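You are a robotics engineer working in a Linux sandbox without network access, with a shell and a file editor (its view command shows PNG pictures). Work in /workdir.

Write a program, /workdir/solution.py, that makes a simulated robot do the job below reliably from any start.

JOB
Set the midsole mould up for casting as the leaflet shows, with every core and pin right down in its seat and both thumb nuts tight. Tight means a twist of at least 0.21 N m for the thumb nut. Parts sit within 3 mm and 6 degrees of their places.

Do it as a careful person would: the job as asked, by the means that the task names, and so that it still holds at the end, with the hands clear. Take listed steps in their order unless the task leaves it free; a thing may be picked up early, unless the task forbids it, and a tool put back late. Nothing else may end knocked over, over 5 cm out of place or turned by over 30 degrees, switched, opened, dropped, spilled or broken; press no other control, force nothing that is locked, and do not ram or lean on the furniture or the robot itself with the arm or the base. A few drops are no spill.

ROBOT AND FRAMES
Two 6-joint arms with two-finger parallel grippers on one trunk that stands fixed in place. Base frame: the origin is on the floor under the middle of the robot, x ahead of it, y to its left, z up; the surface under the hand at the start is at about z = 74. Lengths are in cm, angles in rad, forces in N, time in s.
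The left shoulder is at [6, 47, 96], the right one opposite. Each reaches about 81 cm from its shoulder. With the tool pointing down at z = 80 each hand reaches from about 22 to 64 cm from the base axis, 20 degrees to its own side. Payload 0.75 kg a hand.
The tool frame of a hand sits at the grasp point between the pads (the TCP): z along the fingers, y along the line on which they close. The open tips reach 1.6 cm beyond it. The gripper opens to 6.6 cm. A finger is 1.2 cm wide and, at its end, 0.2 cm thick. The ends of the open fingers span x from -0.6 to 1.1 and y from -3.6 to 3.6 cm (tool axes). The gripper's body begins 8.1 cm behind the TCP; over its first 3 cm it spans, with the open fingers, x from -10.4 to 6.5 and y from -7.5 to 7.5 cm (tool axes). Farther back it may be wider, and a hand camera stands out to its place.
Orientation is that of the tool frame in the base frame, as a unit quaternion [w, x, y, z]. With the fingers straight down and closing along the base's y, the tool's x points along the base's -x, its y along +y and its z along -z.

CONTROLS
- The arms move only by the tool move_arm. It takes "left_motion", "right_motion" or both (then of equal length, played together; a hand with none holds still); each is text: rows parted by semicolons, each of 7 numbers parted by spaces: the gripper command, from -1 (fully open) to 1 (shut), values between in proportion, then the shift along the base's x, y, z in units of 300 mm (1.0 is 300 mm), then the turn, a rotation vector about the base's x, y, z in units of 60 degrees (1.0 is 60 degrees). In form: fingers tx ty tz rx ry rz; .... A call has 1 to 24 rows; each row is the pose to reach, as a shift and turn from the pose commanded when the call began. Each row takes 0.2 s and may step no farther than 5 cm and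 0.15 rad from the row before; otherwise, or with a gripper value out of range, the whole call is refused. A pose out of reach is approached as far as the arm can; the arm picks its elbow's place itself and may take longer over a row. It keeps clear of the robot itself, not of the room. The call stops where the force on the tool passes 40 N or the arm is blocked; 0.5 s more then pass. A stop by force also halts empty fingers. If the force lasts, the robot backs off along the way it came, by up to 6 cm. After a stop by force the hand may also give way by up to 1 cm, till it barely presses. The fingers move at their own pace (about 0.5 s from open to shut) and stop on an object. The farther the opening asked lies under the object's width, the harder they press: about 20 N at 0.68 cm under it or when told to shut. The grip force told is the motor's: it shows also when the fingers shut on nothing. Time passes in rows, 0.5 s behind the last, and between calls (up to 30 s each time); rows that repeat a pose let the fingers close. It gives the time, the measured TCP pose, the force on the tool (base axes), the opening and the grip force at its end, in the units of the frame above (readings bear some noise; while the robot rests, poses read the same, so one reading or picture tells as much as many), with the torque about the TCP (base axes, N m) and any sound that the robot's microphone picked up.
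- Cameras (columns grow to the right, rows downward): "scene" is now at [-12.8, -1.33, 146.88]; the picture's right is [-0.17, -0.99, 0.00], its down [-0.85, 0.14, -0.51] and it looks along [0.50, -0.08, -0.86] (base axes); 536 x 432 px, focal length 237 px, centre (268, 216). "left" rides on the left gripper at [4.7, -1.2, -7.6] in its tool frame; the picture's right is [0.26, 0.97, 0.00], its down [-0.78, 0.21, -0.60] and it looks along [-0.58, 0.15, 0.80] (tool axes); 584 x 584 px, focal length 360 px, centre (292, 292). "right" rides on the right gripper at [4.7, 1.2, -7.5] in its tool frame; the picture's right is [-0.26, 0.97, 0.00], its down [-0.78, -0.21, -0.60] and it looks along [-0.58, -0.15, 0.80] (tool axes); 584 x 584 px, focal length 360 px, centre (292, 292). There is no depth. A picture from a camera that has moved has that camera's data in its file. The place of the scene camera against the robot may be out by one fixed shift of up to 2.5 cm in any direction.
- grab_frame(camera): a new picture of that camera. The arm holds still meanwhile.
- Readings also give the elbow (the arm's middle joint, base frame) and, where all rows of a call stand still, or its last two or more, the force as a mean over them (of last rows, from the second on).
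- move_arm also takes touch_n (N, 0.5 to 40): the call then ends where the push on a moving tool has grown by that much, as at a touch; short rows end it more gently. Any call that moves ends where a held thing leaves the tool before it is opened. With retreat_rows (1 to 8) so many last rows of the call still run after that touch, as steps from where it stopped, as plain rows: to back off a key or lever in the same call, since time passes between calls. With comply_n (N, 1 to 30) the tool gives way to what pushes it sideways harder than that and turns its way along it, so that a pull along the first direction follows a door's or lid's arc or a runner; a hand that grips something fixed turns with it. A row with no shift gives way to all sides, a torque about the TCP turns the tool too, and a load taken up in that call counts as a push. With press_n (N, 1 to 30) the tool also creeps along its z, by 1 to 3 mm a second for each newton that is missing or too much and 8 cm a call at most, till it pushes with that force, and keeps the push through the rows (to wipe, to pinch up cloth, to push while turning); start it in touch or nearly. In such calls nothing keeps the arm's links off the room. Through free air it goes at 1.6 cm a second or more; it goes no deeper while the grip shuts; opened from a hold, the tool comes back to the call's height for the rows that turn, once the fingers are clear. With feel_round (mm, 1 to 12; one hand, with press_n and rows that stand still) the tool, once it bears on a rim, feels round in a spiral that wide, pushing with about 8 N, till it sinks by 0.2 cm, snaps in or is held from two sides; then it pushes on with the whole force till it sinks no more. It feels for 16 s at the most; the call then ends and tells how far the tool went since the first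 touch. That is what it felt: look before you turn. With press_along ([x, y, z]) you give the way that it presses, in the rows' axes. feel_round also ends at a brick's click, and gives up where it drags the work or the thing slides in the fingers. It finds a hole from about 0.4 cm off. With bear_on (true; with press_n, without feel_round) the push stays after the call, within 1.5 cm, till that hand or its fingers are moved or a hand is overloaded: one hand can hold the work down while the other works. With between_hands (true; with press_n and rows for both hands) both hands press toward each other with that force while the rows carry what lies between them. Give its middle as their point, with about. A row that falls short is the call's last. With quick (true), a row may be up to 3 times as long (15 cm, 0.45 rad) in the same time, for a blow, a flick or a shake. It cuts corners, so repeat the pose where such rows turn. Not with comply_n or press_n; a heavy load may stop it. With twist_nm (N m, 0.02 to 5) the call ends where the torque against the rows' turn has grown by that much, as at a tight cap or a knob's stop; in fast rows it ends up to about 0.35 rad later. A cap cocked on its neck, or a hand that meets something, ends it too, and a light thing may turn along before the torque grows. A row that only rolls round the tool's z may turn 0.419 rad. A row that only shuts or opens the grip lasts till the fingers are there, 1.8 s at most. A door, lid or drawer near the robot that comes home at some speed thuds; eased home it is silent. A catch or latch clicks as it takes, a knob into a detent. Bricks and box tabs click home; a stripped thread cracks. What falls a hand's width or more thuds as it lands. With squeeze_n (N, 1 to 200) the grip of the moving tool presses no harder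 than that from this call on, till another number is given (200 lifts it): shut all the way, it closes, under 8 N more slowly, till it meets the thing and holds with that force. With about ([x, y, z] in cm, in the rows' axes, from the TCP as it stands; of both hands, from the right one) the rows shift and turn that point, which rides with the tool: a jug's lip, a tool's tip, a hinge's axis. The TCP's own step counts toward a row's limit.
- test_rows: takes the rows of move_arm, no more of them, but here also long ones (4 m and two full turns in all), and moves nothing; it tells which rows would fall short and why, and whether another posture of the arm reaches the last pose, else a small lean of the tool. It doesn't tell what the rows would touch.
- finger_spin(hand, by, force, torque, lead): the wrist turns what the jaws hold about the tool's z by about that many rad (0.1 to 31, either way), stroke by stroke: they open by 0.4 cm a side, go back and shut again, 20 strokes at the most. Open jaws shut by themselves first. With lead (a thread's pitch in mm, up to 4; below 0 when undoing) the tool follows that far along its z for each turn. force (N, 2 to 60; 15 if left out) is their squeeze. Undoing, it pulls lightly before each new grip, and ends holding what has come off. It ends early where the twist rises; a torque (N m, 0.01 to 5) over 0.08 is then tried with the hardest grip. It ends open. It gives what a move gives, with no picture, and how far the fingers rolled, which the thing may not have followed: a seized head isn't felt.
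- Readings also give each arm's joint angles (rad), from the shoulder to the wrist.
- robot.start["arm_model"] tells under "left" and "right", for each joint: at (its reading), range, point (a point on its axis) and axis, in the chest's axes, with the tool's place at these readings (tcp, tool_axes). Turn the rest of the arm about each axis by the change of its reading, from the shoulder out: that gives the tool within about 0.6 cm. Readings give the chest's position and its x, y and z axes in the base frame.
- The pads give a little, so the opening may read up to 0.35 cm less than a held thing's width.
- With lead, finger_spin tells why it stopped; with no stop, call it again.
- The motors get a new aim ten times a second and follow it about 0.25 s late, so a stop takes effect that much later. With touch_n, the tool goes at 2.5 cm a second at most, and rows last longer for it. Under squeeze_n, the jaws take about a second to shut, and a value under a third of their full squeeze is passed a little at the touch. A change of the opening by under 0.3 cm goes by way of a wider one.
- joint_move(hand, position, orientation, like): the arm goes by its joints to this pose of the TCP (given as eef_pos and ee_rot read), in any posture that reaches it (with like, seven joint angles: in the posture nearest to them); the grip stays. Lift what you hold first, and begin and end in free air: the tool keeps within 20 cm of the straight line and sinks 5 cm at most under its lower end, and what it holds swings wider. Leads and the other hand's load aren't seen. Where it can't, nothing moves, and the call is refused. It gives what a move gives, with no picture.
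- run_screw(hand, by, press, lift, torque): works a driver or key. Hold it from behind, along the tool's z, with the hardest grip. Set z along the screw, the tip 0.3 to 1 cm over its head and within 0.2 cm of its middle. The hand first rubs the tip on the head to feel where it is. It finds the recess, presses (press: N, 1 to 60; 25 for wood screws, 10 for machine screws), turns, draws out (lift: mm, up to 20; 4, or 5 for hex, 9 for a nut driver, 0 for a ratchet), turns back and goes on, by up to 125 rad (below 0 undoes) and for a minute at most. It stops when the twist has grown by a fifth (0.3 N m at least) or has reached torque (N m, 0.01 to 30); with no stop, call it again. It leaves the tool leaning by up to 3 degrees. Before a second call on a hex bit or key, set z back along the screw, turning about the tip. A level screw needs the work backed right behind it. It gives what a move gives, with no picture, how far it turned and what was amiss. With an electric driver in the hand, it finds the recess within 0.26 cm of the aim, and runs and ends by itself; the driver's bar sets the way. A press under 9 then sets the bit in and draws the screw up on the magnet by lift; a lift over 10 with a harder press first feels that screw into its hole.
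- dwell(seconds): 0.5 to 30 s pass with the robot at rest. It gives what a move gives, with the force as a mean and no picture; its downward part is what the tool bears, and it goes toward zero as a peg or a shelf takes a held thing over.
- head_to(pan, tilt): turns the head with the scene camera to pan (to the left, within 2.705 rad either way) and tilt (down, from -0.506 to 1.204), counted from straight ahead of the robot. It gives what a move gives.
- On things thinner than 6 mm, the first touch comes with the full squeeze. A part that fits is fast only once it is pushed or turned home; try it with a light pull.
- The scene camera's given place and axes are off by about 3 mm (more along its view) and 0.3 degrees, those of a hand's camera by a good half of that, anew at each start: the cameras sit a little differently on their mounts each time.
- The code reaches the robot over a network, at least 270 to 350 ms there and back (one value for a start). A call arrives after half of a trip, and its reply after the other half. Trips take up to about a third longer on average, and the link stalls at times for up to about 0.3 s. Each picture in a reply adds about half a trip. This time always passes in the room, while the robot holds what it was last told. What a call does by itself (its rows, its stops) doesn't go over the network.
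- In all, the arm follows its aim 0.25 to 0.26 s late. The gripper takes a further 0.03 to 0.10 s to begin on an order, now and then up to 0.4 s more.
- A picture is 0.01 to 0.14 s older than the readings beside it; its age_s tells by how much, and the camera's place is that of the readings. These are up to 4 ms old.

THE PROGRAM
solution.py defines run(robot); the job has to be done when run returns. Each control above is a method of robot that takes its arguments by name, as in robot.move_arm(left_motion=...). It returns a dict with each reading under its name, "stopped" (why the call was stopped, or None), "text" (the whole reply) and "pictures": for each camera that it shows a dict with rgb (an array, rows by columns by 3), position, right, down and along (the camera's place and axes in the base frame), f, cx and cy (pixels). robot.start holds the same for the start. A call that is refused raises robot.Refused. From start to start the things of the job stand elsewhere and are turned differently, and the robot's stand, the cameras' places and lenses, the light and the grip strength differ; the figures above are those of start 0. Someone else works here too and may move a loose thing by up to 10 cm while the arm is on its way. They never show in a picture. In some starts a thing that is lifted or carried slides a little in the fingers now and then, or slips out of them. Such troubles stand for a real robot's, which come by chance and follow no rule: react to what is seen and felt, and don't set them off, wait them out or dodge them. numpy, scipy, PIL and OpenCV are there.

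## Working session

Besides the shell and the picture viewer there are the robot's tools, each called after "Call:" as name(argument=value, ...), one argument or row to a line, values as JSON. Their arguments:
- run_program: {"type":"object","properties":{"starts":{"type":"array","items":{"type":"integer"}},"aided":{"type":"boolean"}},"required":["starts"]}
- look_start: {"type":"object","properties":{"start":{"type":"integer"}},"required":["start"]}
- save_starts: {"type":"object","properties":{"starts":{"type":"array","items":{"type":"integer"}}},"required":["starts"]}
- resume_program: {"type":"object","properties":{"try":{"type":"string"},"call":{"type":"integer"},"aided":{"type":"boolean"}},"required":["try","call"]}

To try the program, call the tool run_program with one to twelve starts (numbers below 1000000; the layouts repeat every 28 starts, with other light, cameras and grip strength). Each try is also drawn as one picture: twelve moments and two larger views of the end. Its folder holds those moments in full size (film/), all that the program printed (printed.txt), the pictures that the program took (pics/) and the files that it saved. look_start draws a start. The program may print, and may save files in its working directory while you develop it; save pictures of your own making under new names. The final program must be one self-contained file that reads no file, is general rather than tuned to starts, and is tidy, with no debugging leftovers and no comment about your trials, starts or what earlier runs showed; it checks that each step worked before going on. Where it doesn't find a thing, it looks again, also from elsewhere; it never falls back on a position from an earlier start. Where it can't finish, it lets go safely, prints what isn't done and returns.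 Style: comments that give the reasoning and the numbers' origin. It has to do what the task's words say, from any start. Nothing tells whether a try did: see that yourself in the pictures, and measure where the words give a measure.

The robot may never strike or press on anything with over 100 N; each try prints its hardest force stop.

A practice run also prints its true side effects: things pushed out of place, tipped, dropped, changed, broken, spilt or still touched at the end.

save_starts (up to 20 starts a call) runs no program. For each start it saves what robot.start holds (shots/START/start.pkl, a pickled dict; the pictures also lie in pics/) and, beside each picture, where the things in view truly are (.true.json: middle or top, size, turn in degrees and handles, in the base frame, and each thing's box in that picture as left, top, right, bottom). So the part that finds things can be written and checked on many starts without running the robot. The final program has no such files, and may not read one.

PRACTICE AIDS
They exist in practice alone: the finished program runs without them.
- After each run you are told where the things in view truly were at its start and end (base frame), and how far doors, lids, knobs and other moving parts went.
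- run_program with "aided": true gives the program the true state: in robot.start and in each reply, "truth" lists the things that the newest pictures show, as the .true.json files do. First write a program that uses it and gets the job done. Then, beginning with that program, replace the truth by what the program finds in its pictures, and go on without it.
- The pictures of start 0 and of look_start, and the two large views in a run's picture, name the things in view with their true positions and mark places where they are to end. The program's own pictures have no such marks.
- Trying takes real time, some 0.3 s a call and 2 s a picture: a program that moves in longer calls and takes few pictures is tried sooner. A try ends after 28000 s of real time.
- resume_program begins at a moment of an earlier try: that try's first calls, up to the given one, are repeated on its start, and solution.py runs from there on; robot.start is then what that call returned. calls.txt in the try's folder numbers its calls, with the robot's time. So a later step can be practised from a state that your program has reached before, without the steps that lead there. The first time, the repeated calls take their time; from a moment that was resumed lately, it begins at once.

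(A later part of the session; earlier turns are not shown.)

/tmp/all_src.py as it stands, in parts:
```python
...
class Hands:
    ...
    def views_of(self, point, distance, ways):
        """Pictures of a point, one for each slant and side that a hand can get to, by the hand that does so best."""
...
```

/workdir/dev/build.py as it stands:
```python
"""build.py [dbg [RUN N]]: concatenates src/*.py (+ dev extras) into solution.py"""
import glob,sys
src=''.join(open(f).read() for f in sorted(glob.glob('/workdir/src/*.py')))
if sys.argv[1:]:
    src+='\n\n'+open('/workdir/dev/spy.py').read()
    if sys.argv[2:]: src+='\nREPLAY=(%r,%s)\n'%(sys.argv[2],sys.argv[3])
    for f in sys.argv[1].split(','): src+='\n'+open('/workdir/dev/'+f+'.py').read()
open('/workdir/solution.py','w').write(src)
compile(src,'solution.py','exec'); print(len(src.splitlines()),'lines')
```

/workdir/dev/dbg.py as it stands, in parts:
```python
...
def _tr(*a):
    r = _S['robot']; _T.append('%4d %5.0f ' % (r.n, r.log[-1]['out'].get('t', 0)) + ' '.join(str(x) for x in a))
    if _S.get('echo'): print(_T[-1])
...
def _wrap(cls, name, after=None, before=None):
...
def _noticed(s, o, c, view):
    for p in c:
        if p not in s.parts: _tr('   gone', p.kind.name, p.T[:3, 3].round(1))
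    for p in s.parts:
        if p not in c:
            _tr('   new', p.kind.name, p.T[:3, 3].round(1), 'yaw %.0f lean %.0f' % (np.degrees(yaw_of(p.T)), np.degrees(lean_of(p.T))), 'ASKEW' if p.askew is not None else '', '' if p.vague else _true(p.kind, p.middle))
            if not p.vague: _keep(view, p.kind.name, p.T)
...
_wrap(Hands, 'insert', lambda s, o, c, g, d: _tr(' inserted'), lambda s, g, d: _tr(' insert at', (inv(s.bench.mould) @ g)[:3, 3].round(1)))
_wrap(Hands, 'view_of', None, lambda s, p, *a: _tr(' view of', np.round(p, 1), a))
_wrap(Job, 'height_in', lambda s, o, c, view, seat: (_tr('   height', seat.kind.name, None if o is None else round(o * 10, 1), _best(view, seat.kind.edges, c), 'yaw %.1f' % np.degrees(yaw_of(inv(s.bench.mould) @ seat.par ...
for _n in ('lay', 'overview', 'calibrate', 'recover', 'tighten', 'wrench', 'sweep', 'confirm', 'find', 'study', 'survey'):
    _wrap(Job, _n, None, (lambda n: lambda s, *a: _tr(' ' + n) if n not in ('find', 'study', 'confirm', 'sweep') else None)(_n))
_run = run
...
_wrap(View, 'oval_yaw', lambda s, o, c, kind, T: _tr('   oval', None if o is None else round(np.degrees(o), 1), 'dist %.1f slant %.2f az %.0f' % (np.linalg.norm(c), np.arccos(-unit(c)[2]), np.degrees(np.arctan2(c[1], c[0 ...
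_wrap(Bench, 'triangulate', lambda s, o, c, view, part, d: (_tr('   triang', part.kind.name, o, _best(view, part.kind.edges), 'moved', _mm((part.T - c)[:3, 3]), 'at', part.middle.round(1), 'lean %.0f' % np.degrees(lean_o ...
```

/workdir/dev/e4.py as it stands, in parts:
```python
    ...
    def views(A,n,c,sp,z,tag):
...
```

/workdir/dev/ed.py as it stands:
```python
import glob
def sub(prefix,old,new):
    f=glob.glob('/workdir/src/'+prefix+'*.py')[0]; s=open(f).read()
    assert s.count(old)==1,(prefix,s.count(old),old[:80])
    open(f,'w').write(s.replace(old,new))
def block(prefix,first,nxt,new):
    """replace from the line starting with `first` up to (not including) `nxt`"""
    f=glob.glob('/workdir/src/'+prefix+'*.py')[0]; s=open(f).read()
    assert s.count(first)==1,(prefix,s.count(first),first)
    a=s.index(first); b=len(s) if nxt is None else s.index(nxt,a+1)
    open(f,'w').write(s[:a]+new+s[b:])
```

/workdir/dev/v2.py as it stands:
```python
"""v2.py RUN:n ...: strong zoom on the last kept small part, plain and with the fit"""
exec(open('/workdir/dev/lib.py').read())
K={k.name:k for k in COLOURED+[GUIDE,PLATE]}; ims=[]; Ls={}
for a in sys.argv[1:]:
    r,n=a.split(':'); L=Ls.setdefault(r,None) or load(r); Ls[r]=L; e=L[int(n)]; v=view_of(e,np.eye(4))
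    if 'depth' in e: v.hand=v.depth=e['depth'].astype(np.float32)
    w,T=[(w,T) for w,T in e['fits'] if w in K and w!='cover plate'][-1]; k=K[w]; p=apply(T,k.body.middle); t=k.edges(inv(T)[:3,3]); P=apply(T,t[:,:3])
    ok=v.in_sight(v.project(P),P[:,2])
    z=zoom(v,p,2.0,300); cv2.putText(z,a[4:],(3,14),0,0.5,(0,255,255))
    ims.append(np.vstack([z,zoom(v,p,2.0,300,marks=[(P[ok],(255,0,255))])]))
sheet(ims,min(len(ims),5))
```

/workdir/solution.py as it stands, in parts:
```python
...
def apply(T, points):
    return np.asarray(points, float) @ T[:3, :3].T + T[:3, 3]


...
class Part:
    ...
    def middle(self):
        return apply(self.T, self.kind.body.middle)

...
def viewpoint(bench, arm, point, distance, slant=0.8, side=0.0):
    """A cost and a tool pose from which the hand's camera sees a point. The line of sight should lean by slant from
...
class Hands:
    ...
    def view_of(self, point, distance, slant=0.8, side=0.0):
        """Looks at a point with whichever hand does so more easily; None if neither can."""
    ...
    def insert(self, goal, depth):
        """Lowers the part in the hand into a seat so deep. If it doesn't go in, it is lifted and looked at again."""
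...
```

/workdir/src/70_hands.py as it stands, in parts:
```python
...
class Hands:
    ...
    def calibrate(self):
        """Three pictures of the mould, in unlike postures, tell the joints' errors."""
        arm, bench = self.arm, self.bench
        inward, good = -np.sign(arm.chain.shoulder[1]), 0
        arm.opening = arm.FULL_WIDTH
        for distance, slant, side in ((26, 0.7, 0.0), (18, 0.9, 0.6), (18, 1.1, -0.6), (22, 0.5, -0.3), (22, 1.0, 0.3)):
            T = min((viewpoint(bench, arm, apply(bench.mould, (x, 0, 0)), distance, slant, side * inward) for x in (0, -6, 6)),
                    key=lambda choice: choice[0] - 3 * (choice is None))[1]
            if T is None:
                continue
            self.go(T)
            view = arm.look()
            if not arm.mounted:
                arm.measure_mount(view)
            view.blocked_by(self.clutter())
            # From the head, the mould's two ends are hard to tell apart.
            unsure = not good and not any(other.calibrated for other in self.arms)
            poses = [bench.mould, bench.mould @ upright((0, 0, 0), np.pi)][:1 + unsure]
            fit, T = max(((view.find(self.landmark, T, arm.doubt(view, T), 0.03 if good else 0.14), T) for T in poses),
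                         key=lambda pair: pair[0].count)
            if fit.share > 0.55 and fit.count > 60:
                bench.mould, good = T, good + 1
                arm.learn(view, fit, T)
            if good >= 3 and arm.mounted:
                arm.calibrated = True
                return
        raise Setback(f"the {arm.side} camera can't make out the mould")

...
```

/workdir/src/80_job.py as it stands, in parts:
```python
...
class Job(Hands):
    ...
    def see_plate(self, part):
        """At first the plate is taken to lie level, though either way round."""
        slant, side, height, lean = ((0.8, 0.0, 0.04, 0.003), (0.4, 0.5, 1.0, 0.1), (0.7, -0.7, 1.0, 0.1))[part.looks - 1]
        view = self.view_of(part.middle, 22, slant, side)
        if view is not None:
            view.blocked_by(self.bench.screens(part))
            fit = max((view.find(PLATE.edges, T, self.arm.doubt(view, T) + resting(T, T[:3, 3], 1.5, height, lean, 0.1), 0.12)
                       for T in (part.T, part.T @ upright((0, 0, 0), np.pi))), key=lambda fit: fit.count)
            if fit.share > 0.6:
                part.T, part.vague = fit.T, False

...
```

```bash
cd /workdir; cat src/60_plan.py
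```

```text
# ---------------------------------------------------------------- choosing how to hold and where to look from

SPARE = 1.1                 # how much wider than a part the fingers open
LEAST_SPARE = 0.45          # where there is no room for that; the hand is set to about 0.15


def tool_axes(tilt, azimuth=0.0):
    """Fingers down, leaning by tilt toward the azimuth; the camera is on the side away from it."""
    return rotm(UP * azimuth) @ rotm((0, -tilt, 0)) @ np.diag([-1.0, 1.0, -1.0])


def hand_dots(arm, opening):
    """Points on the fingers and on the rest of the hand, in the tool's frame."""
    return finger_dots(opening), arm.body


def clearance(T, dots, solids, level=-np.inf):
    """The least gap between the hand at T and some solids. The fingers aren't tested against what stays under the
    level; the body, whose shape is known less well, counts as 0.5 cm larger."""
    fingers, body = (apply(T, points) for points in dots)
    least = 5.0
    for solid in solids:
        top = solid.points[:, 2].max()
        for points, larger in ((body, 0.5), (fingers, 0.0))[:1 + (top > level + 0.1)]:
            points = points[points[:, 2] < top + least + larger]
            if len(points):
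                least = min(least, solid.gap(points).min() - larger)
    # The robot keeps its hands off its own deck, which lies behind x = 17 and under z = 88.
    deck = min(np.maximum(points[:, 0] - 16.8, points[:, 2] - 87.8).min() for points in (fingers, body))
    return min(least, deck, body[:, 2].min() - BENCH - 0.5)


class Grips:
    """The ways to hold a kind of part: tool poses in its frame, with the width between the pads and a cost."""

    def __init__(self, kind):
        # The fingers close across the part's length, turned by one of these angles. An oval is so nearly round that
        # friction holds it at any angle.
        closings = {ARCH: [0, np.pi / 2], PLATE: [np.pi / 2, -np.pi / 2]}.get(
            kind, np.arange(-3, 5) * np.pi / 8 if kind.period else [0])
        ways = []

        def add(hold, axes, width, cost, depths=(0.8, 0.5, 0.25, 0.0)):
            ways.extend((pose((*kind.body.middle[:2], hold), axes) @ pose(UP * depth - TIP), width,
                         cost + 2 * (0.8 - depth) ** 2) for depth in depths)

        for closing in closings:
            width = np.ptp(kind.body.points @ heading(closing + np.pi / 2))
            for (rank, hold), tilt in product(enumerate(kind.holds), np.arange(-36, 36) * np.pi / 36):
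                add(hold, tool_axes(tilt, closing), width, 0.6 * abs(np.sin(closing)) + abs(np.sin(2 * closing)) + 0.4 * rank)
            # What has rolled up to a wall is taken by its two ends, or a pin by those of its head, over the stem.
            for end in (-1, 1) * kind.rolls:
                axes = rotm(UP * closing) @ rotm((end * np.pi / 2, 0, 0))
                add(kind.height / 2, axes, kind.height, 2.0)
                if kind is PIN:
                    add(kind.body.middle[2], axes, kind.height - kind.neck, 2.0, [-0.2])
        self.poses, self.widths, self.costs = (np.array(column) for column in zip(*ways))
        self.by_ends = np.abs(self.poses[:, 2, 1]) > 0.5


class Site:
    """A pose of a part, as a place where one arm takes it or leaves it. Each grip can be used in every turn that
    leaves the part looking the same."""

    def __init__(self, bench, arm, part, T, grips, rise=3.5, wanted=None):
        kind = part.kind
        self.bench, self.arm, self.part, self.T = bench, arm, part, T
        self.grips, self.turns, self.known = grips, kind.turns, {}
        self.solids = bench.solids(part)
        self.level = bench.level_under(apply(T, kind.body.middle), part)
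        if kind is PLATE:
            self.solids, self.level = self.solids + [PLATE_SLAB.at(T)], T[2, 3] + PLATE_THICKNESS
        self.tools = T @ kind.turns @ grips.poses[:, None]
        upward, height = self.tools[..., 2, :3], self.tools[..., 2, 3]
        ends = height + upward @ TIP - 0.49 * np.abs(upward[..., 0])
        floor = ends - self.level - (grips.widths[:, None] / 2 + 0.9) * np.abs(upward[..., 1])
        if abs(self.level - bench.mould[2, 3] - FLOOR) < 0.01:
            # The cavity is wide enough for the fingers, so its walls don't count. They may come down to its floor,
            # since a core that is well into its pocket drops the rest of the way.
            self.level, floor = bench.mould[2, 3], floor + 0.3
        likely = (floor > 0.28) & (upward[..., 2] < -0.45)
        if wanted is not None:
            likely &= wanted[:, None]
        tools = self.tools[likely]
        # Tilted a little with the camera low, the hand sees a part's foot and the hole under it.
        tilt = -np.arcsin(tools[:, 2, 0])
        self.costs = np.full(floor.shape, np.inf)
        q = arm.joints_for(tools)
        self.costs[likely] = (arm.strain(q) + 0.2 * arm.strain(arm.joints_for(raised(tools, rise))) +
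                              np.where(tilt > 0.25, 2.0, 4.0) * (tilt - 0.25) ** 2 +
                              8 * np.maximum(0.55 - floor[likely], 0) ** 2 +
                              0.08 * np.fmax(arm.outreach(q) - arm.LIFTING_REACH, 0) * (kind is PLATE))
        if kind.rolls and abs(T[2, 2]) < 0.7:
            # A lying part is squeezed out of the fingers unless they reach past its axis.
            self.costs += 40 * np.maximum(ends - apply(T, kind.body.middle)[2] + 0.25, 0) ** 2 * ~grips.by_ends[:, None]
        for tool in part.missed:
            self.costs += 3 * (np.abs(self.tools - tool).max((-1, -2)) < 0.35)
        self.bounds = self.costs.min(1)

    def best(self, grip):
        """The cost of a grip in its best turn, that turn, and how wide the fingers may open there."""
        if grip not in self.known:
            best = np.inf, None, None
            for spare, extra in ((SPARE, 0.0), (LEAST_SPARE, 2.5)):
                opening = self.grips.widths[grip] + spare
                dots = hand_dots(self.arm, opening)
                for turn in np.argsort(self.costs[grip]):
                    if self.costs[grip, turn] + extra >= best[0]:
                        break
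                    gap = clearance(self.tools[grip, turn], dots, self.solids, self.level)
                    cost = self.costs[grip, turn] + extra + 6 * max(0.9 - gap, 0) ** 2
                    if gap > 0.1 and cost < best[0]:
                        best = cost, self.turns[turn], opening
            self.known[grip] = best
        return self.known[grip]

    def can_lift(self, grip):
        return (self.part.kind is not PLATE or
                plan_drag(self.bench, self.arm, self.part, self.T, self.tools[grip, 0]) is not None)


class Move:
    """The cheapest way for one arm to take a part from one site to another, if there is one below a limit."""

    def __init__(self, part, source, target, limit=np.inf):
        self.part, self.arm, self.cost, self.final = part, source.arm, np.inf, True
        self.level = source.level
        grips = source.grips
        bounds = grips.costs + source.bounds + target.bounds
        for grip in np.argsort(bounds):
            if bounds[grip] >= min(self.cost, limit):
                break
            leave, leave_turn, leave_opening = target.best(grip)
            if (leave < np.inf and grips.costs[grip] + leave + source.best(grip)[0] < min(self.cost, limit) and
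                    source.can_lift(grip)):
                take, self.take_turn, self.take_opening = source.best(grip)
                self.cost, self.grip, self.width = grips.costs[grip] + leave + take, grips.poses[grip], grips.widths[grip]
                self.goal, self.leave_opening = target.T @ leave_turn, leave_opening


def plan_drag(bench, arm, part, T, tool):
    """The shortest free way to slide the plate from T to where the shoulder can lift it; None if there is none."""
    solids, dots = bench.solids(part), apply(T, part.kind.dots)
    dots = dots[dots[:, 2] > T[2, 3] + 0.3]

    def gaps(way):
        return np.array([solid.gap(dots + way).min() for solid in solids])

    needed = np.minimum(gaps(0 * UP) - 0.1, 1.5)
    directions = [-heading(arm.bearing(tool[:3, 3]) + turn) for turn in (0, 0.4, -0.4, 0.8, -0.8, 1.2, -1.2)]
    for length in np.arange(0, 15, 1.0):
        for direction in directions:
            way = length * direction
            if (arm.outreach(arm.joints_for(pose(way) @ tool)) < arm.LIFTING_REACH and
                    bench.bears(apply(T, 0.6 * PLATE_SLAB.points) + way) and
                    all((gaps(part_way * direction) > needed).all() for part_way in np.arange(length, 0, -1.5))):
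                return way
    return None


def free_spots(bench, part, near):
    """Poses in which a part could lie on the open bench, spot by spot outward from a point."""
    kind, solids = part.kind, bench.solids(part)
    for spot in sorted(scattered(upright((*near, BENCH)), 21, 3.0), key=lambda T: np.linalg.norm(T[:2, 3] - near)):
        poses = []
        for rest in kind.rests:
            span = 2 * np.pi if abs(rest[2, 2]) < 0.5 else kind.period or 0.1
            for yaw in np.arange(0, span - 0.01, np.pi / 6):
                T = spot @ upright((0, 0, 0), yaw_of(bench.mould) + yaw) @ rest
                dots = apply(T, kind.dots)
                if bench.bears(dots) and min(solid.gap(dots).min() for solid in solids) > (1.8 if kind is PLATE else 3):
                    poses.append(T)
        if poses:
            yield poses


def plan_move(bench, arms, parts, goal, rise):
    """The next move toward a goal for one of some like parts: straight there if that is handy enough, else to a spot
    on the bench where either hand can take it in another way."""
    grips = Grips(parts[0].kind)
    best, least, ends = None, np.inf, []
    for part in parts:
        sources = [Site(bench, arm, part, part.T, grips) for arm in arms]
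        targets = [Site(bench, arm, part, goal, grips, rise) for arm in arms]
        ends += [(part, source, target) for source in sources for target in targets
                 if source.bounds.min() + target.bounds.min() < np.inf]
        for source, target in zip(sources, targets):
            move = Move(part, source, target, least)
            if move.cost < np.inf:
                best, least = move, move.cost
    # Setting a part down and taking it again is only worth it where it spares much awkwardness.
    extra = 4
    for part, source, target in sorted(ends, key=lambda end: end[1].bounds.min() + end[2].bounds.min()):
        # Each arm works most easily about 27 cm ahead of its shoulder and as far inward.
        near = np.mean([site.arm.chain.shoulder[:2] * (1, 0.43) + (27, 0) for site in (source, target)], axis=0)
        for count, poses in zip(range(10), free_spots(bench, part, near)):
            if source.bounds.min() + target.bounds.min() + extra >= least or (count >= 3 and least < np.inf):
                break
            for T in poses:
                first = Move(part, source, Site(bench, source.arm, part, T, grips, wanted=source.bounds < np.inf),
                             least - extra - target.bounds.min())
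                if first.cost < np.inf:
                    second = Move(part, Site(bench, target.arm, part, T, grips, wanted=target.bounds < np.inf), target,
                                  least - extra - first.cost)
                    if second.cost < np.inf:
                        best, least, first.final = first, first.cost + second.cost + extra, False
    return best


def plan_aside(bench, arm):
    """Where the part in the hand can be put down on the bench, with the grip that it has."""
    part, dots = arm.load, hand_dots(arm, arm.width + SPARE)
    for poses in free_spots(bench, part, arm.chain.shoulder[:2] * (1, 0.55) + (30, 0)):
        poses = (np.array(poses)[:, None] @ part.kind.turns).reshape(-1, 4, 4)
        tools = poses @ inv(arm.held)
        costs = arm.strain(arm.joints_for(tools)) + 3 * (1 + tools[:, 2, 2])
        for k in np.argsort(costs)[:np.isfinite(costs).sum()]:
            if apply(tools[k], dots[0])[:, 2].min() > BENCH and clearance(tools[k], dots, bench.solids(part)) > 0.5:
                return poses[k]
    raise Missing(f"there is no room to put the {part.kind.name} down")


def swung(T, centre, turns):
    """The poses that T takes when it is turned about the vertical through a centre."""
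    return np.array([upright(centre, turn) @ pose(-centre) @ T for turn in turns])


def plan_stroke(bench, arm, nut, centre, opening):
    """A cost, the tool's pose at the beginning of a clockwise stroke on a nut that is down, and the stroke's angle.
    The nut has eight flats, so a stroke is a whole number of eighths."""
    dots, solids, choices = hand_dots(arm, opening), bench.solids(nut), []
    for eighths in (4, 3, 2, 1):
        span = eighths * np.pi / 4
        for tilt in np.arange(0, 1.0, 0.05):
            for middle in arm.bearing(centre) + np.arange(-1.2, 1.21, 0.1):
                # The fingers' ends stay 0.45 over the plate and reach a little past the stud.
                T = pose(centre + UP * (0.55 + 0.25 * np.sin(tilt) + 0.35 * np.cos(tilt)),
                         tool_axes(tilt, middle + span / 2)) @ pose(0.35 * UP - TIP)
                poses = swung(T, centre, np.linspace(0.1, -span - 0.25, 9))
                strain = arm.strain(arm.joints_for(np.array([poses, raised(poses, THREAD + 0.3)])))
                choices.append((strain.max() + 3 * tilt ** 2 + 4 / eighths, T, span, poses))
    for cost, T, span, poses in sorted(choices, key=lambda choice: choice[0]):
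        if cost < np.inf and all(clearance(P, dots, solids, centre[2]) > 0.45 for P in poses):
            return cost, T, span
    return np.inf, None, None


def viewpoint(bench, arm, point, distance, slant=0.8, side=0.0):
    """A cost and a tool pose from which the hand's camera sees a point. The line of sight should lean by slant from
    the vertical and be turned by side from the arm's own bearing."""
    solids, dots, choices = bench.solids(), hand_dots(arm, arm.FULL_WIDTH), []
    for tilt in np.arange(-0.2, 0.9, 0.15):
        for turn in np.arange(-1.5, 1.6, 0.25):
            axes = tool_axes(tilt, arm.bearing(point) + turn)
            for lower in (0.0, 0.25, 0.45):
                sight = axes @ rotm((0, lower, 0)) @ arm.mount[:3, 2]
                for further in (1.0, 1.12, 1.3, 1.6):
                    choices.append((pose(point - further * distance * sight - axes @ arm.mount[:3, 3], axes),
                                    12 * (np.arccos(-sight[2]) - slant) ** 2 + 3 * (turn - side) ** 2 + lower +
                                    4 * (further - 1)))
    poses, costs = (np.array(column) for column in zip(*choices))
    costs += arm.strain(arm.joints_for(poses))
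    blocks = [solid for solid in solids if solid.gap(point) > 0.8]
    for k in np.argsort(costs)[:np.isfinite(costs).sum()]:
        eye = apply(poses[k], arm.mount[:3, 3])
        if (apply(poses[k], dots[0])[:, 2].min() > BENCH + 3 and not any(solid.hides(point, eye, 0.6) for solid in blocks) and
                clearance(poses[k], dots, solids) > (1.5 if arm.calibrated else 4.5)):
            return costs[k], poses[k]
    return np.inf, None


def plan_way(bench, arm, goal):
    """Joint values up, across and down to a tool pose. The way is as low as is safe, so that a part that slips
    doesn't fall far."""
    here, solids = arm.tool, bench.solids(arm.load)
    fingers, body = hand_dots(arm, max(arm.width, arm.opening))
    if arm.load is not None:
        fingers = np.vstack([fingers, apply(arm.held, arm.load.kind.dots)])
    step = 3.0 if arm.load is None else 2.2

    def free(poses, margin):
        return all(clearance(T, (fingers, body), solids) > margin for T in poses)

    def lifted(T, height, back):
        """T at that height, and at least so far back toward the shoulder as the arm's length asks for."""
        for way in np.arange(back, 15, 1.0):
            P = pose(UP * max(height - T[2, 3], 0) - way * heading(arm.bearing(T[:3, 3]))) @ T
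            if arm.joints_for(P)[2] > 0.45:
                slope = (between(T, P, share) for share in np.linspace(0.2, 1, 5))
                return P if not way or free(slope, min(clearance(T, (fingers, body), solids) - 0.1, 1.4)) else None
        return None

    for back in (0, 5, 10):
        for height in min(here[2, 3], goal[2, 3]) + np.arange(0, 24, 1.5):
            start, end = lifted(here, height, back), lifted(goal, height, back)
            if start is None or end is None:
                continue
            across = arm.arc(start, end, step)
            poses = [start] + [arm.tool_at(q) for q in across]
            if all(apply(T, fingers)[:, 2].min() > BENCH + 2.5 for T in poses) and free(poses, 1.4):
                # The arm follows 0.25 s late; a row's wait at each corner keeps it from cutting them.
                up = [] if apart(start, here) < 0.2 else [arm.line(here, start, 1.5), arm.joints_for(start)]
                down = [] if apart(end, goal) < 0.01 else [across[-1], arm.line(end, goal, 1.5)]
                return np.vstack(up + [across] + down)
    raise Setback("no free way")
```

```bash
cd /workdir; cat src/40_arm.py
```

```text
# ---------------------------------------------------------------- the arms

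class Chain:
    """An arm's joints: waist, shoulder, elbow, forearm roll, wrist pitch and wrist roll. Their signs are those
    of the right arm; lengths come from the robot's own arm model."""

    USED = [0, 1, 3, 4, 5, 6]
    AXES = np.eye(3)[[2, 1, 1, 0, 1, 0]]
    TOOL_AXES = rotm((0, np.pi / 2, 0))

    def __init__(self, start, side):
        model = start["arm_model"][side]
        at, points, axes, limits = (np.array(model[key])[self.USED] for key in ("at", "point", "axis", "range"))
        self.shoulder = points[1] + start["chest position"]
        upper, fore, hand = points[2] - points[1], points[4] - points[2], np.array(model["tcp"]) - points[4]
        self.signs = np.sign([axes[0, 2], 1, 1, axes[3] @ fore, 1, axes[5] @ hand])
        self.low, self.high = np.sort(limits * self.signs[:, None], axis=1).T
        self.lengths = np.linalg.norm([upper, fore, hand], axis=1)
        # The upper arm is crooked forward, so this is also the elbow's reading when the arm is straight.
        self.crook = np.arctan2(np.cross(UP, upper) @ axes[1], upper[2]) - at[1]
        up, forward = self.lengths[0] * np.cos(self.crook), self.lengths[0] * np.sin(self.crook)
        self.links = np.array([(0, 0, 0), (forward, 0, up), (self.lengths[1], 0, 0), (0, 0, 0),
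                               (self.lengths[2], 0, 0), (0, 0, 0)])

    def walk(self, q):
        """The tool's pose, and each joint's place and axis."""
        R, place, places, axes = np.eye(3), self.shoulder, [], []
        for axis, link, angle in zip(self.AXES, self.links, q - [0, 0, np.pi / 2, 0, 0, 0]):
            places.append(place)
            axes.append(R @ axis)
            R = R @ rotm(axis * angle)
            place = place + R @ link
        return pose(place, R @ self.TOOL_AXES), np.array(places), np.array(axes)

    def forward(self, q):
        return self.walk(q)[0]

    def inverse(self, T):
        """The joints for one pose or many, with the elbow up and the wrist bent down; NaN beyond the arm's length."""
        upper, fore, hand = self.lengths
        x, y, z = np.moveaxis(T[..., :3, 3] - hand * T[..., :3, 2] - self.shoulder, -1, 0)
        cos_bend = (x * x + y * y + z * z - upper ** 2 - fore ** 2) / (2 * upper * fore)
        bend, waist = np.arccos(np.where(np.abs(cos_bend) <= 1, cos_bend, np.nan)), np.arctan2(y, x)
        lean = np.arctan2(np.hypot(x, y), z) - np.arctan2(fore * np.sin(bend), upper + fore * cos_bend)
        c, s, level, down = np.cos(waist), np.sin(waist), np.sin(lean + bend), -np.cos(lean + bend)
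        forearm = np.stack([c * level, s * level, -down, -s, c, 0 * c, c * down, s * down, level], -1)
        W = forearm.reshape(c.shape + (3, 3)) @ T[..., :3, :3] @ self.TOOL_AXES.T
        return np.stack([waist, lean - self.crook, bend + self.crook, np.arctan2(W[..., 1, 0], -W[..., 2, 0]),
                         np.arccos(np.clip(W[..., 0, 0], -1, 1)), np.arctan2(W[..., 0, 1], W[..., 0, 2])], -1)


class Arm:
    """One arm with its camera. Its joints read up to 3 degrees wrong, so it learns from pictures of the mould where
    its hand really is. All poses that it takes and gives are real ones."""

    # Friction lets each joint trail its command by SLACK in the direction it last moved; weight pulls it down by SAG.
    SLACK = np.array([3.0, 16.0, 7.0, 5.0, 5.0, 6.0]) / 1000
    SAG = np.array([0.0, 15.0, 5.0, 0.0, -10.0, 0.0]) / 1000
    # The wrist's small motors yield about seven times as far to a torque as the large ones.
    SOFTNESS = np.array([1.0, 1.0, 1.0, 7.0, 7.0, 7.0])
    # With the plate in the hand, the shoulder stalls where outreach() passes 134. It then only holds or sinks.
    LIFTING_REACH = 130.0
    FULL_WIDTH = 6.6

    def __init__(self, robot, side):
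        self.robot, self.side, self.chain = robot, side, Chain(robot.start, side)
        self.reading = robot.start
        self.opening = self.FULL_WIDTH
        self.trail = np.zeros(6)            # where each joint is in its slack, from -1 to 1
        self.excess = np.zeros(6)           # how far the command lies beyond that, when the hand bears on something
        self.q = self.read_joints()
        self.given_mount = inv(self.chain.forward(self.q)) @ View(robot.start["pictures"][side]).camera
        self.mount = self.given_mount
        self.mount_cov = spread(0.17, 0.17, 0.17, 0.003, 0.003, 0.003)
        self.body = np.vstack([solid.dots(1.5) for solid in body_solids(np.sign(self.mount[1, 3]))])
        self.errors = self.errors_cov = self.calibrated = None
        self.forget()
        self.mounted = self.parked = False
        self.load = self.load_width = None  # the part in the fingers
        self.gripped = self.held = None     # its pose in the tool's frame: as it was gripped, and as it was last seen

    # ---- where the hand is

    def forget(self):
        """The errors are six joint offsets, a twist of the camera, and a shift of the shoulder against the mould."""
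        self.errors, self.calibrated = np.zeros(15), False
        self.errors_cov = spread(*[0.04] * 6, *[0.2] * 3, *[0.004] * 3, 2.0, 2.0, 0.3)

    def read_joints(self):
        """Joint readings have three decimals; the tool's place is told more finely, so it trims them."""
        q = np.array(self.reading[self.side + "_joint angles"])[Chain.USED] * self.chain.signs
        T, places, axes = self.chain.walk(q)
        slope = np.cross(axes, T[:3, 3] - places).T
        miss = self.reading[self.side + "_eef_pos"] - T[:3, 3]
        return q + slope.T @ np.linalg.solve(slope @ slope.T + 100 * np.eye(3), miss)

    def camera_at(self, q):
        errors = self.errors
        return pose(errors[12:]) @ self.chain.forward(q + errors[:6]) @ self.given_mount @ twist(errors[6:12])

    def tool_at(self, q):
        return self.camera_at(q) @ inv(self.mount)

    def joints_for(self, T):
        errors = self.errors
        read = pose(-errors[12:]) @ T @ (self.mount @ inv(self.given_mount @ twist(errors[6:12])))
        return self.chain.inverse(read) - errors[:6]

    def strain(self, q):
        """How awkward postures are (infinite if they won't do). Near a straight elbow or wrist, small moves of the
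        tool take large ones of the joints and come out coarse."""
        elbow, roll, wrist, spin = np.moveaxis(q, -1, 0)[2:]
        room = np.minimum(q - self.chain.low, self.chain.high - q).min(-1)
        fine = (room > 0.05) & (elbow > 0.56) & (wrist > 0.25)
        strain = (np.maximum(1.0 - elbow, 0) ** 2 + np.maximum(0.6 - wrist, 0) ** 2) / 0.1
        strain += np.maximum(0.15 - room, 0) ** 2 / 0.005
        return np.where(fine, strain + 0.25 * roll ** 2 + 0.08 * spin ** 2, np.inf)

    def outreach(self, q):
        """How far the elbow, the wrist and the tool stand out from the shoulder, added up. With the plate, about
        as much weight hangs on each of the three."""
        (upper, fore, hand), (_, shoulder, elbow, roll, wrist, _) = self.chain.lengths, np.moveaxis(q, -1, 0)
        pitch = shoulder + elbow
        return (3 * upper * np.sin(shoulder + self.chain.crook) + 2 * fore * np.sin(pitch) +
                hand * (np.sin(pitch) * np.cos(wrist) + np.cos(pitch) * np.sin(wrist) * np.cos(roll)))

    @property
    def overloaded(self):
        return self.load is not None and self.load.kind is PLATE and self.outreach(self.q) > self.LIFTING_REACH + 2

    def lowered(self, T):
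        """T, or as far under it as it takes to get there without raising a shoulder that is overloaded."""
        while self.overloaded and self.joints_for(T)[1] < self.q[1] - 0.003:
            T = raised(T, -0.05)
        return T

    def give(self, point):
        """How a point on the hand gives way for each cm that it is pushed up: mostly outward, by about half."""
        _, places, axes = self.chain.walk(self.q)
        slope = np.cross(axes, apply(self.chain.forward(self.q), point) - places)
        motion = (self.SOFTNESS * slope[:, 2]) @ slope
        return motion / motion[2]

    @property
    def tool(self):
        return self.tool_at(self.q)

    @property
    def width(self):
        return self.reading[self.side + "_width"]

    @property
    def force(self):
        return np.array(self.reading[self.side + "_ft_force"])

    @property
    def torque(self):
        return np.array(self.reading[self.side + "_ft_torque"])

    def bearing(self, point):
        return np.arctan2(point[1] - self.chain.shoulder[1], point[0] - self.chain.shoulder[0])

    def camera_slope(self, q):
        """How the errors move the camera, as twists in its own frame."""
        camera = self.camera_at(q)
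        _, places, axes = self.chain.walk(q + self.errors[:6])
        back = camera[:3, :3].T
        joints = np.vstack([back @ np.cross(axes, camera[:3, 3] - places - self.errors[12:]).T, back @ axes.T])
        return np.hstack([joints, np.eye(6), np.vstack([back, np.zeros((3, 3))])])

    # What the joint offsets leave unexplained: about 0.7 mm and 0.1 degrees.
    REST = spread(0.07, 0.07, 0.07, 0.002, 0.002, 0.002)

    def doubt(self, view, T):
        """The covariance that a thing at T seems to have in a view, because the hand's pose is unsure."""
        slope, A = self.camera_slope(view.q), adjoint(inv(T) @ view.camera)
        return A @ (slope @ self.errors_cov @ slope.T + self.REST) @ A.T

    def learn(self, view, fit, real, real_cov=np.zeros((6, 6))):
        """A Kalman step: a thing that is really at one pose showed at another. Moves the view and the fit along."""
        in_camera = inv(view.camera) @ fit.T
        A = adjoint(inv(in_camera))
        noise = np.linalg.inv(A.T @ fit.info @ A + 1e-2 * np.eye(6)) + self.REST
        noise += adjoint(in_camera) @ real_cov @ adjoint(in_camera).T
        before = self.errors
        for _ in range(3):
            slope = self.camera_slope(view.q)
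            miss = untwist(inv(self.camera_at(view.q)) @ real @ inv(in_camera))
            gain = self.errors_cov @ slope.T @ np.linalg.inv(slope @ self.errors_cov @ slope.T + noise)
            self.errors = before + gain @ (miss + slope @ (self.errors - before))
        self.errors_cov = (np.eye(15) - gain @ slope) @ self.errors_cov
        view.camera = self.camera_at(view.q)
        fit.T = view.camera @ in_camera

    def look(self):
        """A picture from the hand. Its camera data tell the joints' present readings."""
        view = View(self.robot.grab_frame(camera=self.side)["pictures"][self.side])
        _, places, axes = self.chain.walk(self.q)
        read = self.chain.forward(self.q) @ self.given_mount
        slope = np.vstack([np.cross(axes, read[:3, 3] - places).T, 20 * axes.T])
        miss = np.r_[view.camera[:3, 3] - read[:3, 3], 20 * rotv(view.camera[:3, :3] @ read[:3, :3].T)]
        self.note(self.q + np.linalg.solve(slope.T @ slope + np.eye(6), slope.T @ miss), np.zeros(6))
        view.q, view.camera = self.q, self.camera_at(self.q)
        view.hand = view.depth = view.depth_of([solid.at(self.tool) for solid in finger_solids(self.width)])
        return view

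    def measure_mount(self, view):
        """Finds the open fingers in a picture, and so the camera's place on the hand."""
        hand, table = view.hand, finger_edges(self.width)
        view.depth = np.full_like(hand, 1e3)
        expected = view.camera @ inv(self.mount)
        A = adjoint(self.mount)
        fit = view.fit(lambda eye: table, expected, A @ self.mount_cov @ A.T, rounds=((24, 3.0),) + View.WIDE)
        view.depth = hand
        if fit.share > 0.6:
            self.mount, self.mounted = inv(fit.T) @ view.camera, True

    # ---- moving

    def note(self, q, commanded):
        """Keeps track of the slack, from how far the joints were told to move and how far they did."""
        moved = q - self.q
        trail = np.clip(self.trail + (commanded - moved) / self.SLACK, -1, 1)
        self.trail = np.where((np.abs(moved) > 0.006) & (moved * commanded > 0), np.sign(moved), trail)
        self.q = q

    def command(self):
        """The joints that the arm is being told to hold, as near as they can be known."""
        return self.q - self.SAG + self.trail * self.SLACK

    def send(self, changes, hold=1, bear=False, **options):
        """Changes the commanded joints by each of these amounts in turn, and holds the last for some rows. With bear,
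        the hand is expected to be held back; the next move then first takes back what the joints didn't follow."""
        start = self.command()
        poses = [self.chain.forward(start + self.excess)]
        for change in list(changes) + [changes[-1]] * hold:
            previous, goal = poses[-1], self.chain.forward(start + change)
            step = untwist(inv(previous) @ goal)
            count = int(max(np.linalg.norm(step[:3]) / 4.8, np.linalg.norm(step[3:]) / 0.145)) + 1
            poses += [between(previous, goal, (k + 1) / count) for k in range(count)]
        for k in range(1, len(poses), 24):
            origin = poses[k - 1]
            rows = [np.r_[1 - 2 * self.opening / self.FULL_WIDTH, (T[:3, 3] - origin[:3, 3]) / 30,
                          rotv(T[:3, :3] @ origin[:3, :3].T) / (np.pi / 3)] for T in poses[k:k + 24]]
            text = "; ".join(" ".join(f"{value:.6f}" for value in row) for row in rows)
            self.reading = self.robot.move_arm(**{self.side + "_motion": text}, **options)
            if self.reading["stopped"]:
                break
        self.note(self.read_joints(), changes[-1])
        self.excess = start + changes[-1] - self.command() if bear else np.zeros(6)
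        if self.reading["stopped"]:
            # After a stop the robot takes the measured pose for its command.
            self.trail, self.excess = np.clip(self.SAG / self.SLACK, -1, 1), np.zeros(6)
            if "twist_nm" not in options:
                raise Setback(self.reading["stopped"])

    def follow(self, path, hold=1, **options):
        """Goes through a list of joint values. Each joint's command leads by its slack, so that it starts on time."""
        path = np.vstack([self.q, path])
        if np.isnan(path).any():
            raise Setback("the way leads out of reach")
        trails = [self.trail]
        for lead in np.clip(np.diff(path, axis=0) / 0.002, -1, 1):
            trails.append(trails[-1] + np.abs(lead) * (np.sign(lead) - trails[-1]))
        commands = path + np.array(trails) * self.SLACK
        self.send(commands[1:] - commands[0], hold, **options)
        if not self.reading["stopped"]:
            trail = np.where(np.ptp(path, axis=0) > 0.006, trails[-1], self.trail)
            self.excess += (self.trail - trail) * self.SLACK * options.get("bear", False)
            self.trail = trail

    def shift(self, point, *goals, step=0.5, **options):
        """Takes a point that rides with the tool straight to each goal in turn. The robot follows small turns only
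        to about half a degree, so these rows don't turn; they are found by playing the joints' slack through."""
        start, q = self.command(), self.q
        origin, here = self.chain.forward(start), apply(self.tool, point)
        if not options.get("bear"):
            goals = [apply(self.lowered(pose(goal - here) @ self.tool), point) for goal in goals]
        marks = np.vstack([np.linspace(a, b, min(int(np.linalg.norm(b - a) / step) + 1, 9) + 1)[1:]
                           for a, b in zip([here, *goals], goals)])
        offset, aim, changes = np.zeros(3), start, []
        for mark in marks:
            reached = q
            for _ in range(25):
                miss = mark - apply(self.tool_at(reached), point)
                further = self.chain.inverse(pose(offset + 0.8 * miss) @ origin)
                if np.linalg.norm(miss) < 0.01 or np.isnan(further).any():
                    break
                offset, aim = offset + 0.8 * miss, further
                reached = np.clip(q, aim + self.SAG - self.SLACK, aim + self.SAG + self.SLACK)
            q = reached
            changes.append(aim - start)
        self.send(changes, 2, **options)

    def settle(self, point, goal, tolerance, tries, leeway=0.15):
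        """Corrects until the point is over the goal. The shoulder's friction allows less care in height."""
        for _ in range(tries):
            miss = goal - apply(self.tool, point)
            if np.linalg.norm(miss[:2]) < tolerance and (abs(miss[2]) < leeway or self.overloaded):
                break
            self.shift(point, goal - UP * np.clip(miss[2], -leeway / 2, leeway / 2))

    def line(self, start, end, step):
        """The joint values along a straight way."""
        x = untwist(inv(start) @ end)
        count = int(max(np.linalg.norm(x[:3]) / step, np.linalg.norm(x[3:]) / (0.04 * step))) + 1
        return self.joints_for(np.array([between(start, end, (k + 1) / count) for k in range(count)]))

    def arc(self, start, end, step):
        """The joint values along a way on which all joints turn evenly, with the hand kept from dipping."""
        ends = self.joints_for(np.array([start, end]))
        if np.isnan(ends).any():
            return ends
        poses = [self.tool_at(q) for q in np.linspace(*ends, 9)]
        moves = np.array([untwist(inv(A) @ B) for A, B in zip(poses, poses[1:])])
        count = int(8 * max(np.linalg.norm(moves[:, :3], axis=1).max() / step,
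                            np.linalg.norm(moves[:, 3:], axis=1).max() / (0.04 * step))) + 1
        # The first and last rows are shorter, so that what is carried isn't jerked.
        shares = np.r_[0.4, np.arange(1, count), count - 0.4, count] / count
        path = ends[0] + shares[:, None] * (ends[1] - ends[0])
        poses = np.array([self.tool_at(q) for q in path])
        poses[:, 2, 3] = start[2, 3] + shares * (end[2, 3] - start[2, 3])
        level = self.joints_for(poses)
        return np.where(np.isfinite(self.strain(level))[:, None], level, path)

    def slide(self, T, step=1.0):
        self.follow(self.line(self.tool, self.lowered(T), step), 2)

    def grip(self, opening):
        self.opening = opening
        self.send([np.zeros(6)], 2)

    def check_load(self):
        if self.load is not None and self.width < self.load_width - 0.5:
            raise Setback(f"the {self.load.kind.name} has slipped out")
```

```bash
cd /workdir; cat > /tmp/e.py <<'EOF'
import sys; sys.path.insert(0,'/workdir/dev')
from ed import *
sub('70','''            T = min((viewpoint(bench, arm, apply(bench.mould, (x, 0, 0)), distance, slant, side * inward) for x in (0, -6, 6)),
                    key=lambda choice: choice[0] - 3 * (choice is None))[1]
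''','''            # The plate's handle may hide the mould's middle.
            aims = (viewpoint(bench, arm, apply(bench.mould, (x, 0, 0)), distance, slant, side * inward) for x in (0, 6, -6))
            T = next((T for _, T in aims if T is not None), None)
''')
sub('80','''        view = self.view_of(part.middle, 22, slant, side)
        if view is not None:
''','''        for view in self.views_of(part.middle, 22, [(slant, side)]):
''')
s=open('/workdir/dev/dbg.py').read()
s=s.replace("'ASKEW' if p.askew is not None else '', ","")
s=s.replace("_wrap(Hands, 'view_of', None, lambda s, p, *a: _tr(' view of', np.round(p, 1), a))","_wrap(Hands, 'views_of', None, lambda s, p, *a: _tr(' views of', np.round(p, 1), a))")
s=s.replace("lambda s, o, c, view, seat: (_tr('   height'","lambda s, o, c, view, seat, *a: (_tr('   height'").replace("lambda s, view, seat: len(getattr(view, 'fits', [])))","lambda s, view, seat, *a: len(getattr(view, 'fits', [])))")
a=s.index("_wrap(Bench, 'triangulate'")
s=s[:a]+'''def _made(s, o, c, views, lump):
    _tr('   make_out', lump.kind.name, lump.middle.round(1), 'views', [v.n for v in views]); _noticed(s, o, c, views[0])
_wrap(Bench, 'make_out', _made, lambda s, *a: list(s.parts))
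_wrap(Bench, 'notice_guide', lambda s, o, c, view, points: _noticed(s, o, c, view), lambda s, *a: list(s.parts))
'''
s=s.replace("lambda s, *a: _tr(' ' + n) if n not in","lambda s, *a, **k: _tr(' ' + n) if n not in")
open('/workdir/dev/dbg.py','w').write(s)
EOF
python3 /tmp/e.py; python3 dev/build.py dbg; python3 -c "exec(open('solution.py').read())"; grep -n "view_of\|askew\|failures\|triangulate\|set_down" src/*; python3 dev/v2.py 027_start16:60 2>&1 | tail -1; grep -n "load" runs/027_start16/trace.txt | head -20;  grep -n "load" runs/027_start21/trace.txt | head -12
```

```text
2504 lines
StopIteration
25:  18     0    load 0.95/38  vs grip [-0.8 -0.1 -0.1] lean 1.6 yaw -73.2 TRUE [35.2, -36.2, 76.9] y107 t1
28:  22     0    load 0.91/34  vs grip [-0.7 -0.   0. ] lean 1.5 yaw 89.6 TRUE [48.0, -6.0, 78.3] y-90 t2
30:  24     0    load 0.91/33 SLID vs grip [-2.  -0.2  1.9] lean 4.0 yaw 89.1 TRUE [48.3, -6.0, 78.8] y-91 t1
32:  26     0    load 0.90/33  vs grip [-0.1 -0.   0.1] lean 0.6 yaw 89.5 TRUE [48.4, -5.5, 79.5] y-90 t4
55:  48     0    load 1.00/42 SLID vs grip [-2.9 -0.2  2.3] lean 15.8 yaw 93.5 TRUE [48.4, -5.8, 79.5] y-86 t16
58:  50     0    load 0.98/41  vs grip [-0.1 -0.   0.1] lean 0.3 yaw 88.9 TRUE [48.3, -5.8, 79.0] y-91 t0
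68:  62     0    load 1.00/42  vs grip [-0.1 -0.1  0.2] lean 2.0 yaw 90.0 TRUE [48.3, -5.9, 79.0] y-89 t2
70:  64     0    load 0.97/41  vs grip [-0.1  0.   0.1] lean 0.4 yaw 89.7 TRUE [48.2, -5.6, 79.0] y-90 t1
120: 101     0    load 0.88/58  vs grip [ 0.   0.2 -0. ] lean 1.6 yaw -32.5 TRUE [27.3, -18.0, 77.3] y-32 t2
123: 104     0    load 0.86/53  vs grip [0.  0.3 0.1] lean 1.3 yaw 90.2 TRUE [48.0, -10.3, 78.7] y91 t1
172: 142     0    load 0.89/54  vs grip [-0.5  0.1 -0.1] lean 0.8 yaw 94.6 TRUE [33.6, -8.4, 77.4] y-85 t1
175: 144     0    load 0.88/50  vs grip [-0.4  0.1 -0. ] lean 0.6 yaw 89.6 TRUE [48.5, -1.9, 79.0] y-90 t1
206: 169     0    load 0.83/64  vs grip [-0.  -0.3 -0.6] lean 2.7 yaw -44.3 TRUE [51.2, -40.0, 80.2] y-90 t3
209: 172     0    load 0.73/56  vs grip [-0.1 -0.4 -0.4] lean 1.3 yaw 45.3 TRUE [52.2, 0.7, 80.7] y-1 t1
229: 196     0    load 0.84/54  vs grip [-0.  -0.2 -0.3] lean 0.8 yaw -24.3 TRUE [51.2, -43.6, 80.4] y-90 t1
232: 199     0    load 0.80/51  vs grip [ 0.4  0.1 -0.5] lean 1.0 yaw 44.4 TRUE [44.5, 0.4, 80.9] y-22 t1
252: 219     0    load 0.81/51 SLID vs grip [ 1.2  0.6 -1.8] lean 1.0 yaw -12.7 TRUE [46.8, -43.6, 80.2] y-89 t1
255: 221     0    load 0.78/50  vs grip [ 0. -0.  0.] lean 1.1 yaw 33.3 TRUE [44.4, -15.5, 80.9] y-43 t1
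278: 249     0    load 0.94/128  vs grip [ 0.6 -0.2 -0.4] lean 1.1 yaw -91.8 TRUE [33.2, 11.6, 78.3] y-91 t1
281: 251     0    load 0.94/128  vs grip [ 0.6 -0.2 -0.4] lean 0.3 yaw -90.0 TRUE [31.3, 0.2, 77.1] y-90 t0
24:  18     0    load 0.95/39  vs grip [-0.9 -0.  -0.2] lean 1.7 yaw -66.7 TRUE [40.1, -36.0, 77.0] y-67 t2
27:  21     0    load 0.95/35 SLID vs grip [-1.9 -0.2  1.7] lean 4.5 yaw 91.0 TRUE [48.0, -5.7, 78.6] y91 t1
29:  23     0    load 0.97/37  vs grip [-0.1 -0.1  0.2] lean 0.4 yaw 89.8 TRUE [48.3, -5.9, 79.2] y89 t5
86:  50     0    load 0.93/60  vs grip [ 0.8  0.1 -0. ] lean 2.0 yaw 73.7 TRUE [34.9, -17.6, 77.4] y-107 t1
89:  52     0    load 0.91/58  vs grip [0.6 0.1 0.2] lean 0.7 yaw 90.4 TRUE [48.3, -9.8, 79.1] y-91 t1
143:  86     0    load 0.99/56  vs grip [0.9 0.  0.8] lean 1.5 yaw 36.9 TRUE [30.1, -28.0, 77.4] y-143 t1
146:  89     0    load 0.90/52  vs grip [1.3 0.1 0.9] lean 2.0 yaw -90.3 TRUE [48.1, -2.1, 78.7] y89 t2
148:  91     0    load 0.91/54  vs grip [1.2 0.  1.1] lean 0.0 yaw -90.1 TRUE [48.5, -1.9, 79.0] y90 t0
183: 118     0    load 0.80/62  vs grip [ 0.6 -0.2 -0. ] lean 2.1 yaw -44.0 TRUE [51.3, -39.7, 80.2] y-90 t2
186: 121     0    load 0.86/67  vs grip [0.6 0.1 0.2] lean 1.5 yaw 45.6 TRUE [52.2, 0.9, 80.5] y-1 t1
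188: 123     0    load 0.88/68  vs grip [0.5 0.  0.2] lean 0.1 yaw 45.4 TRUE [52.5, 0.8, 81.1] y-1 t0
210: 143     0    load 0.66/43  vs grip [0.5 0.2 0.2] lean 1.4 yaw 35.9 TRUE [51.4, -43.7, 80.2] y-90 t1
```

```bash
cd /workdir; python3 dev/v2.py 027_start16:18 027_start16:24 027_start21:18 027_start21:21 027_start16:50
```

```text
(no output)
```

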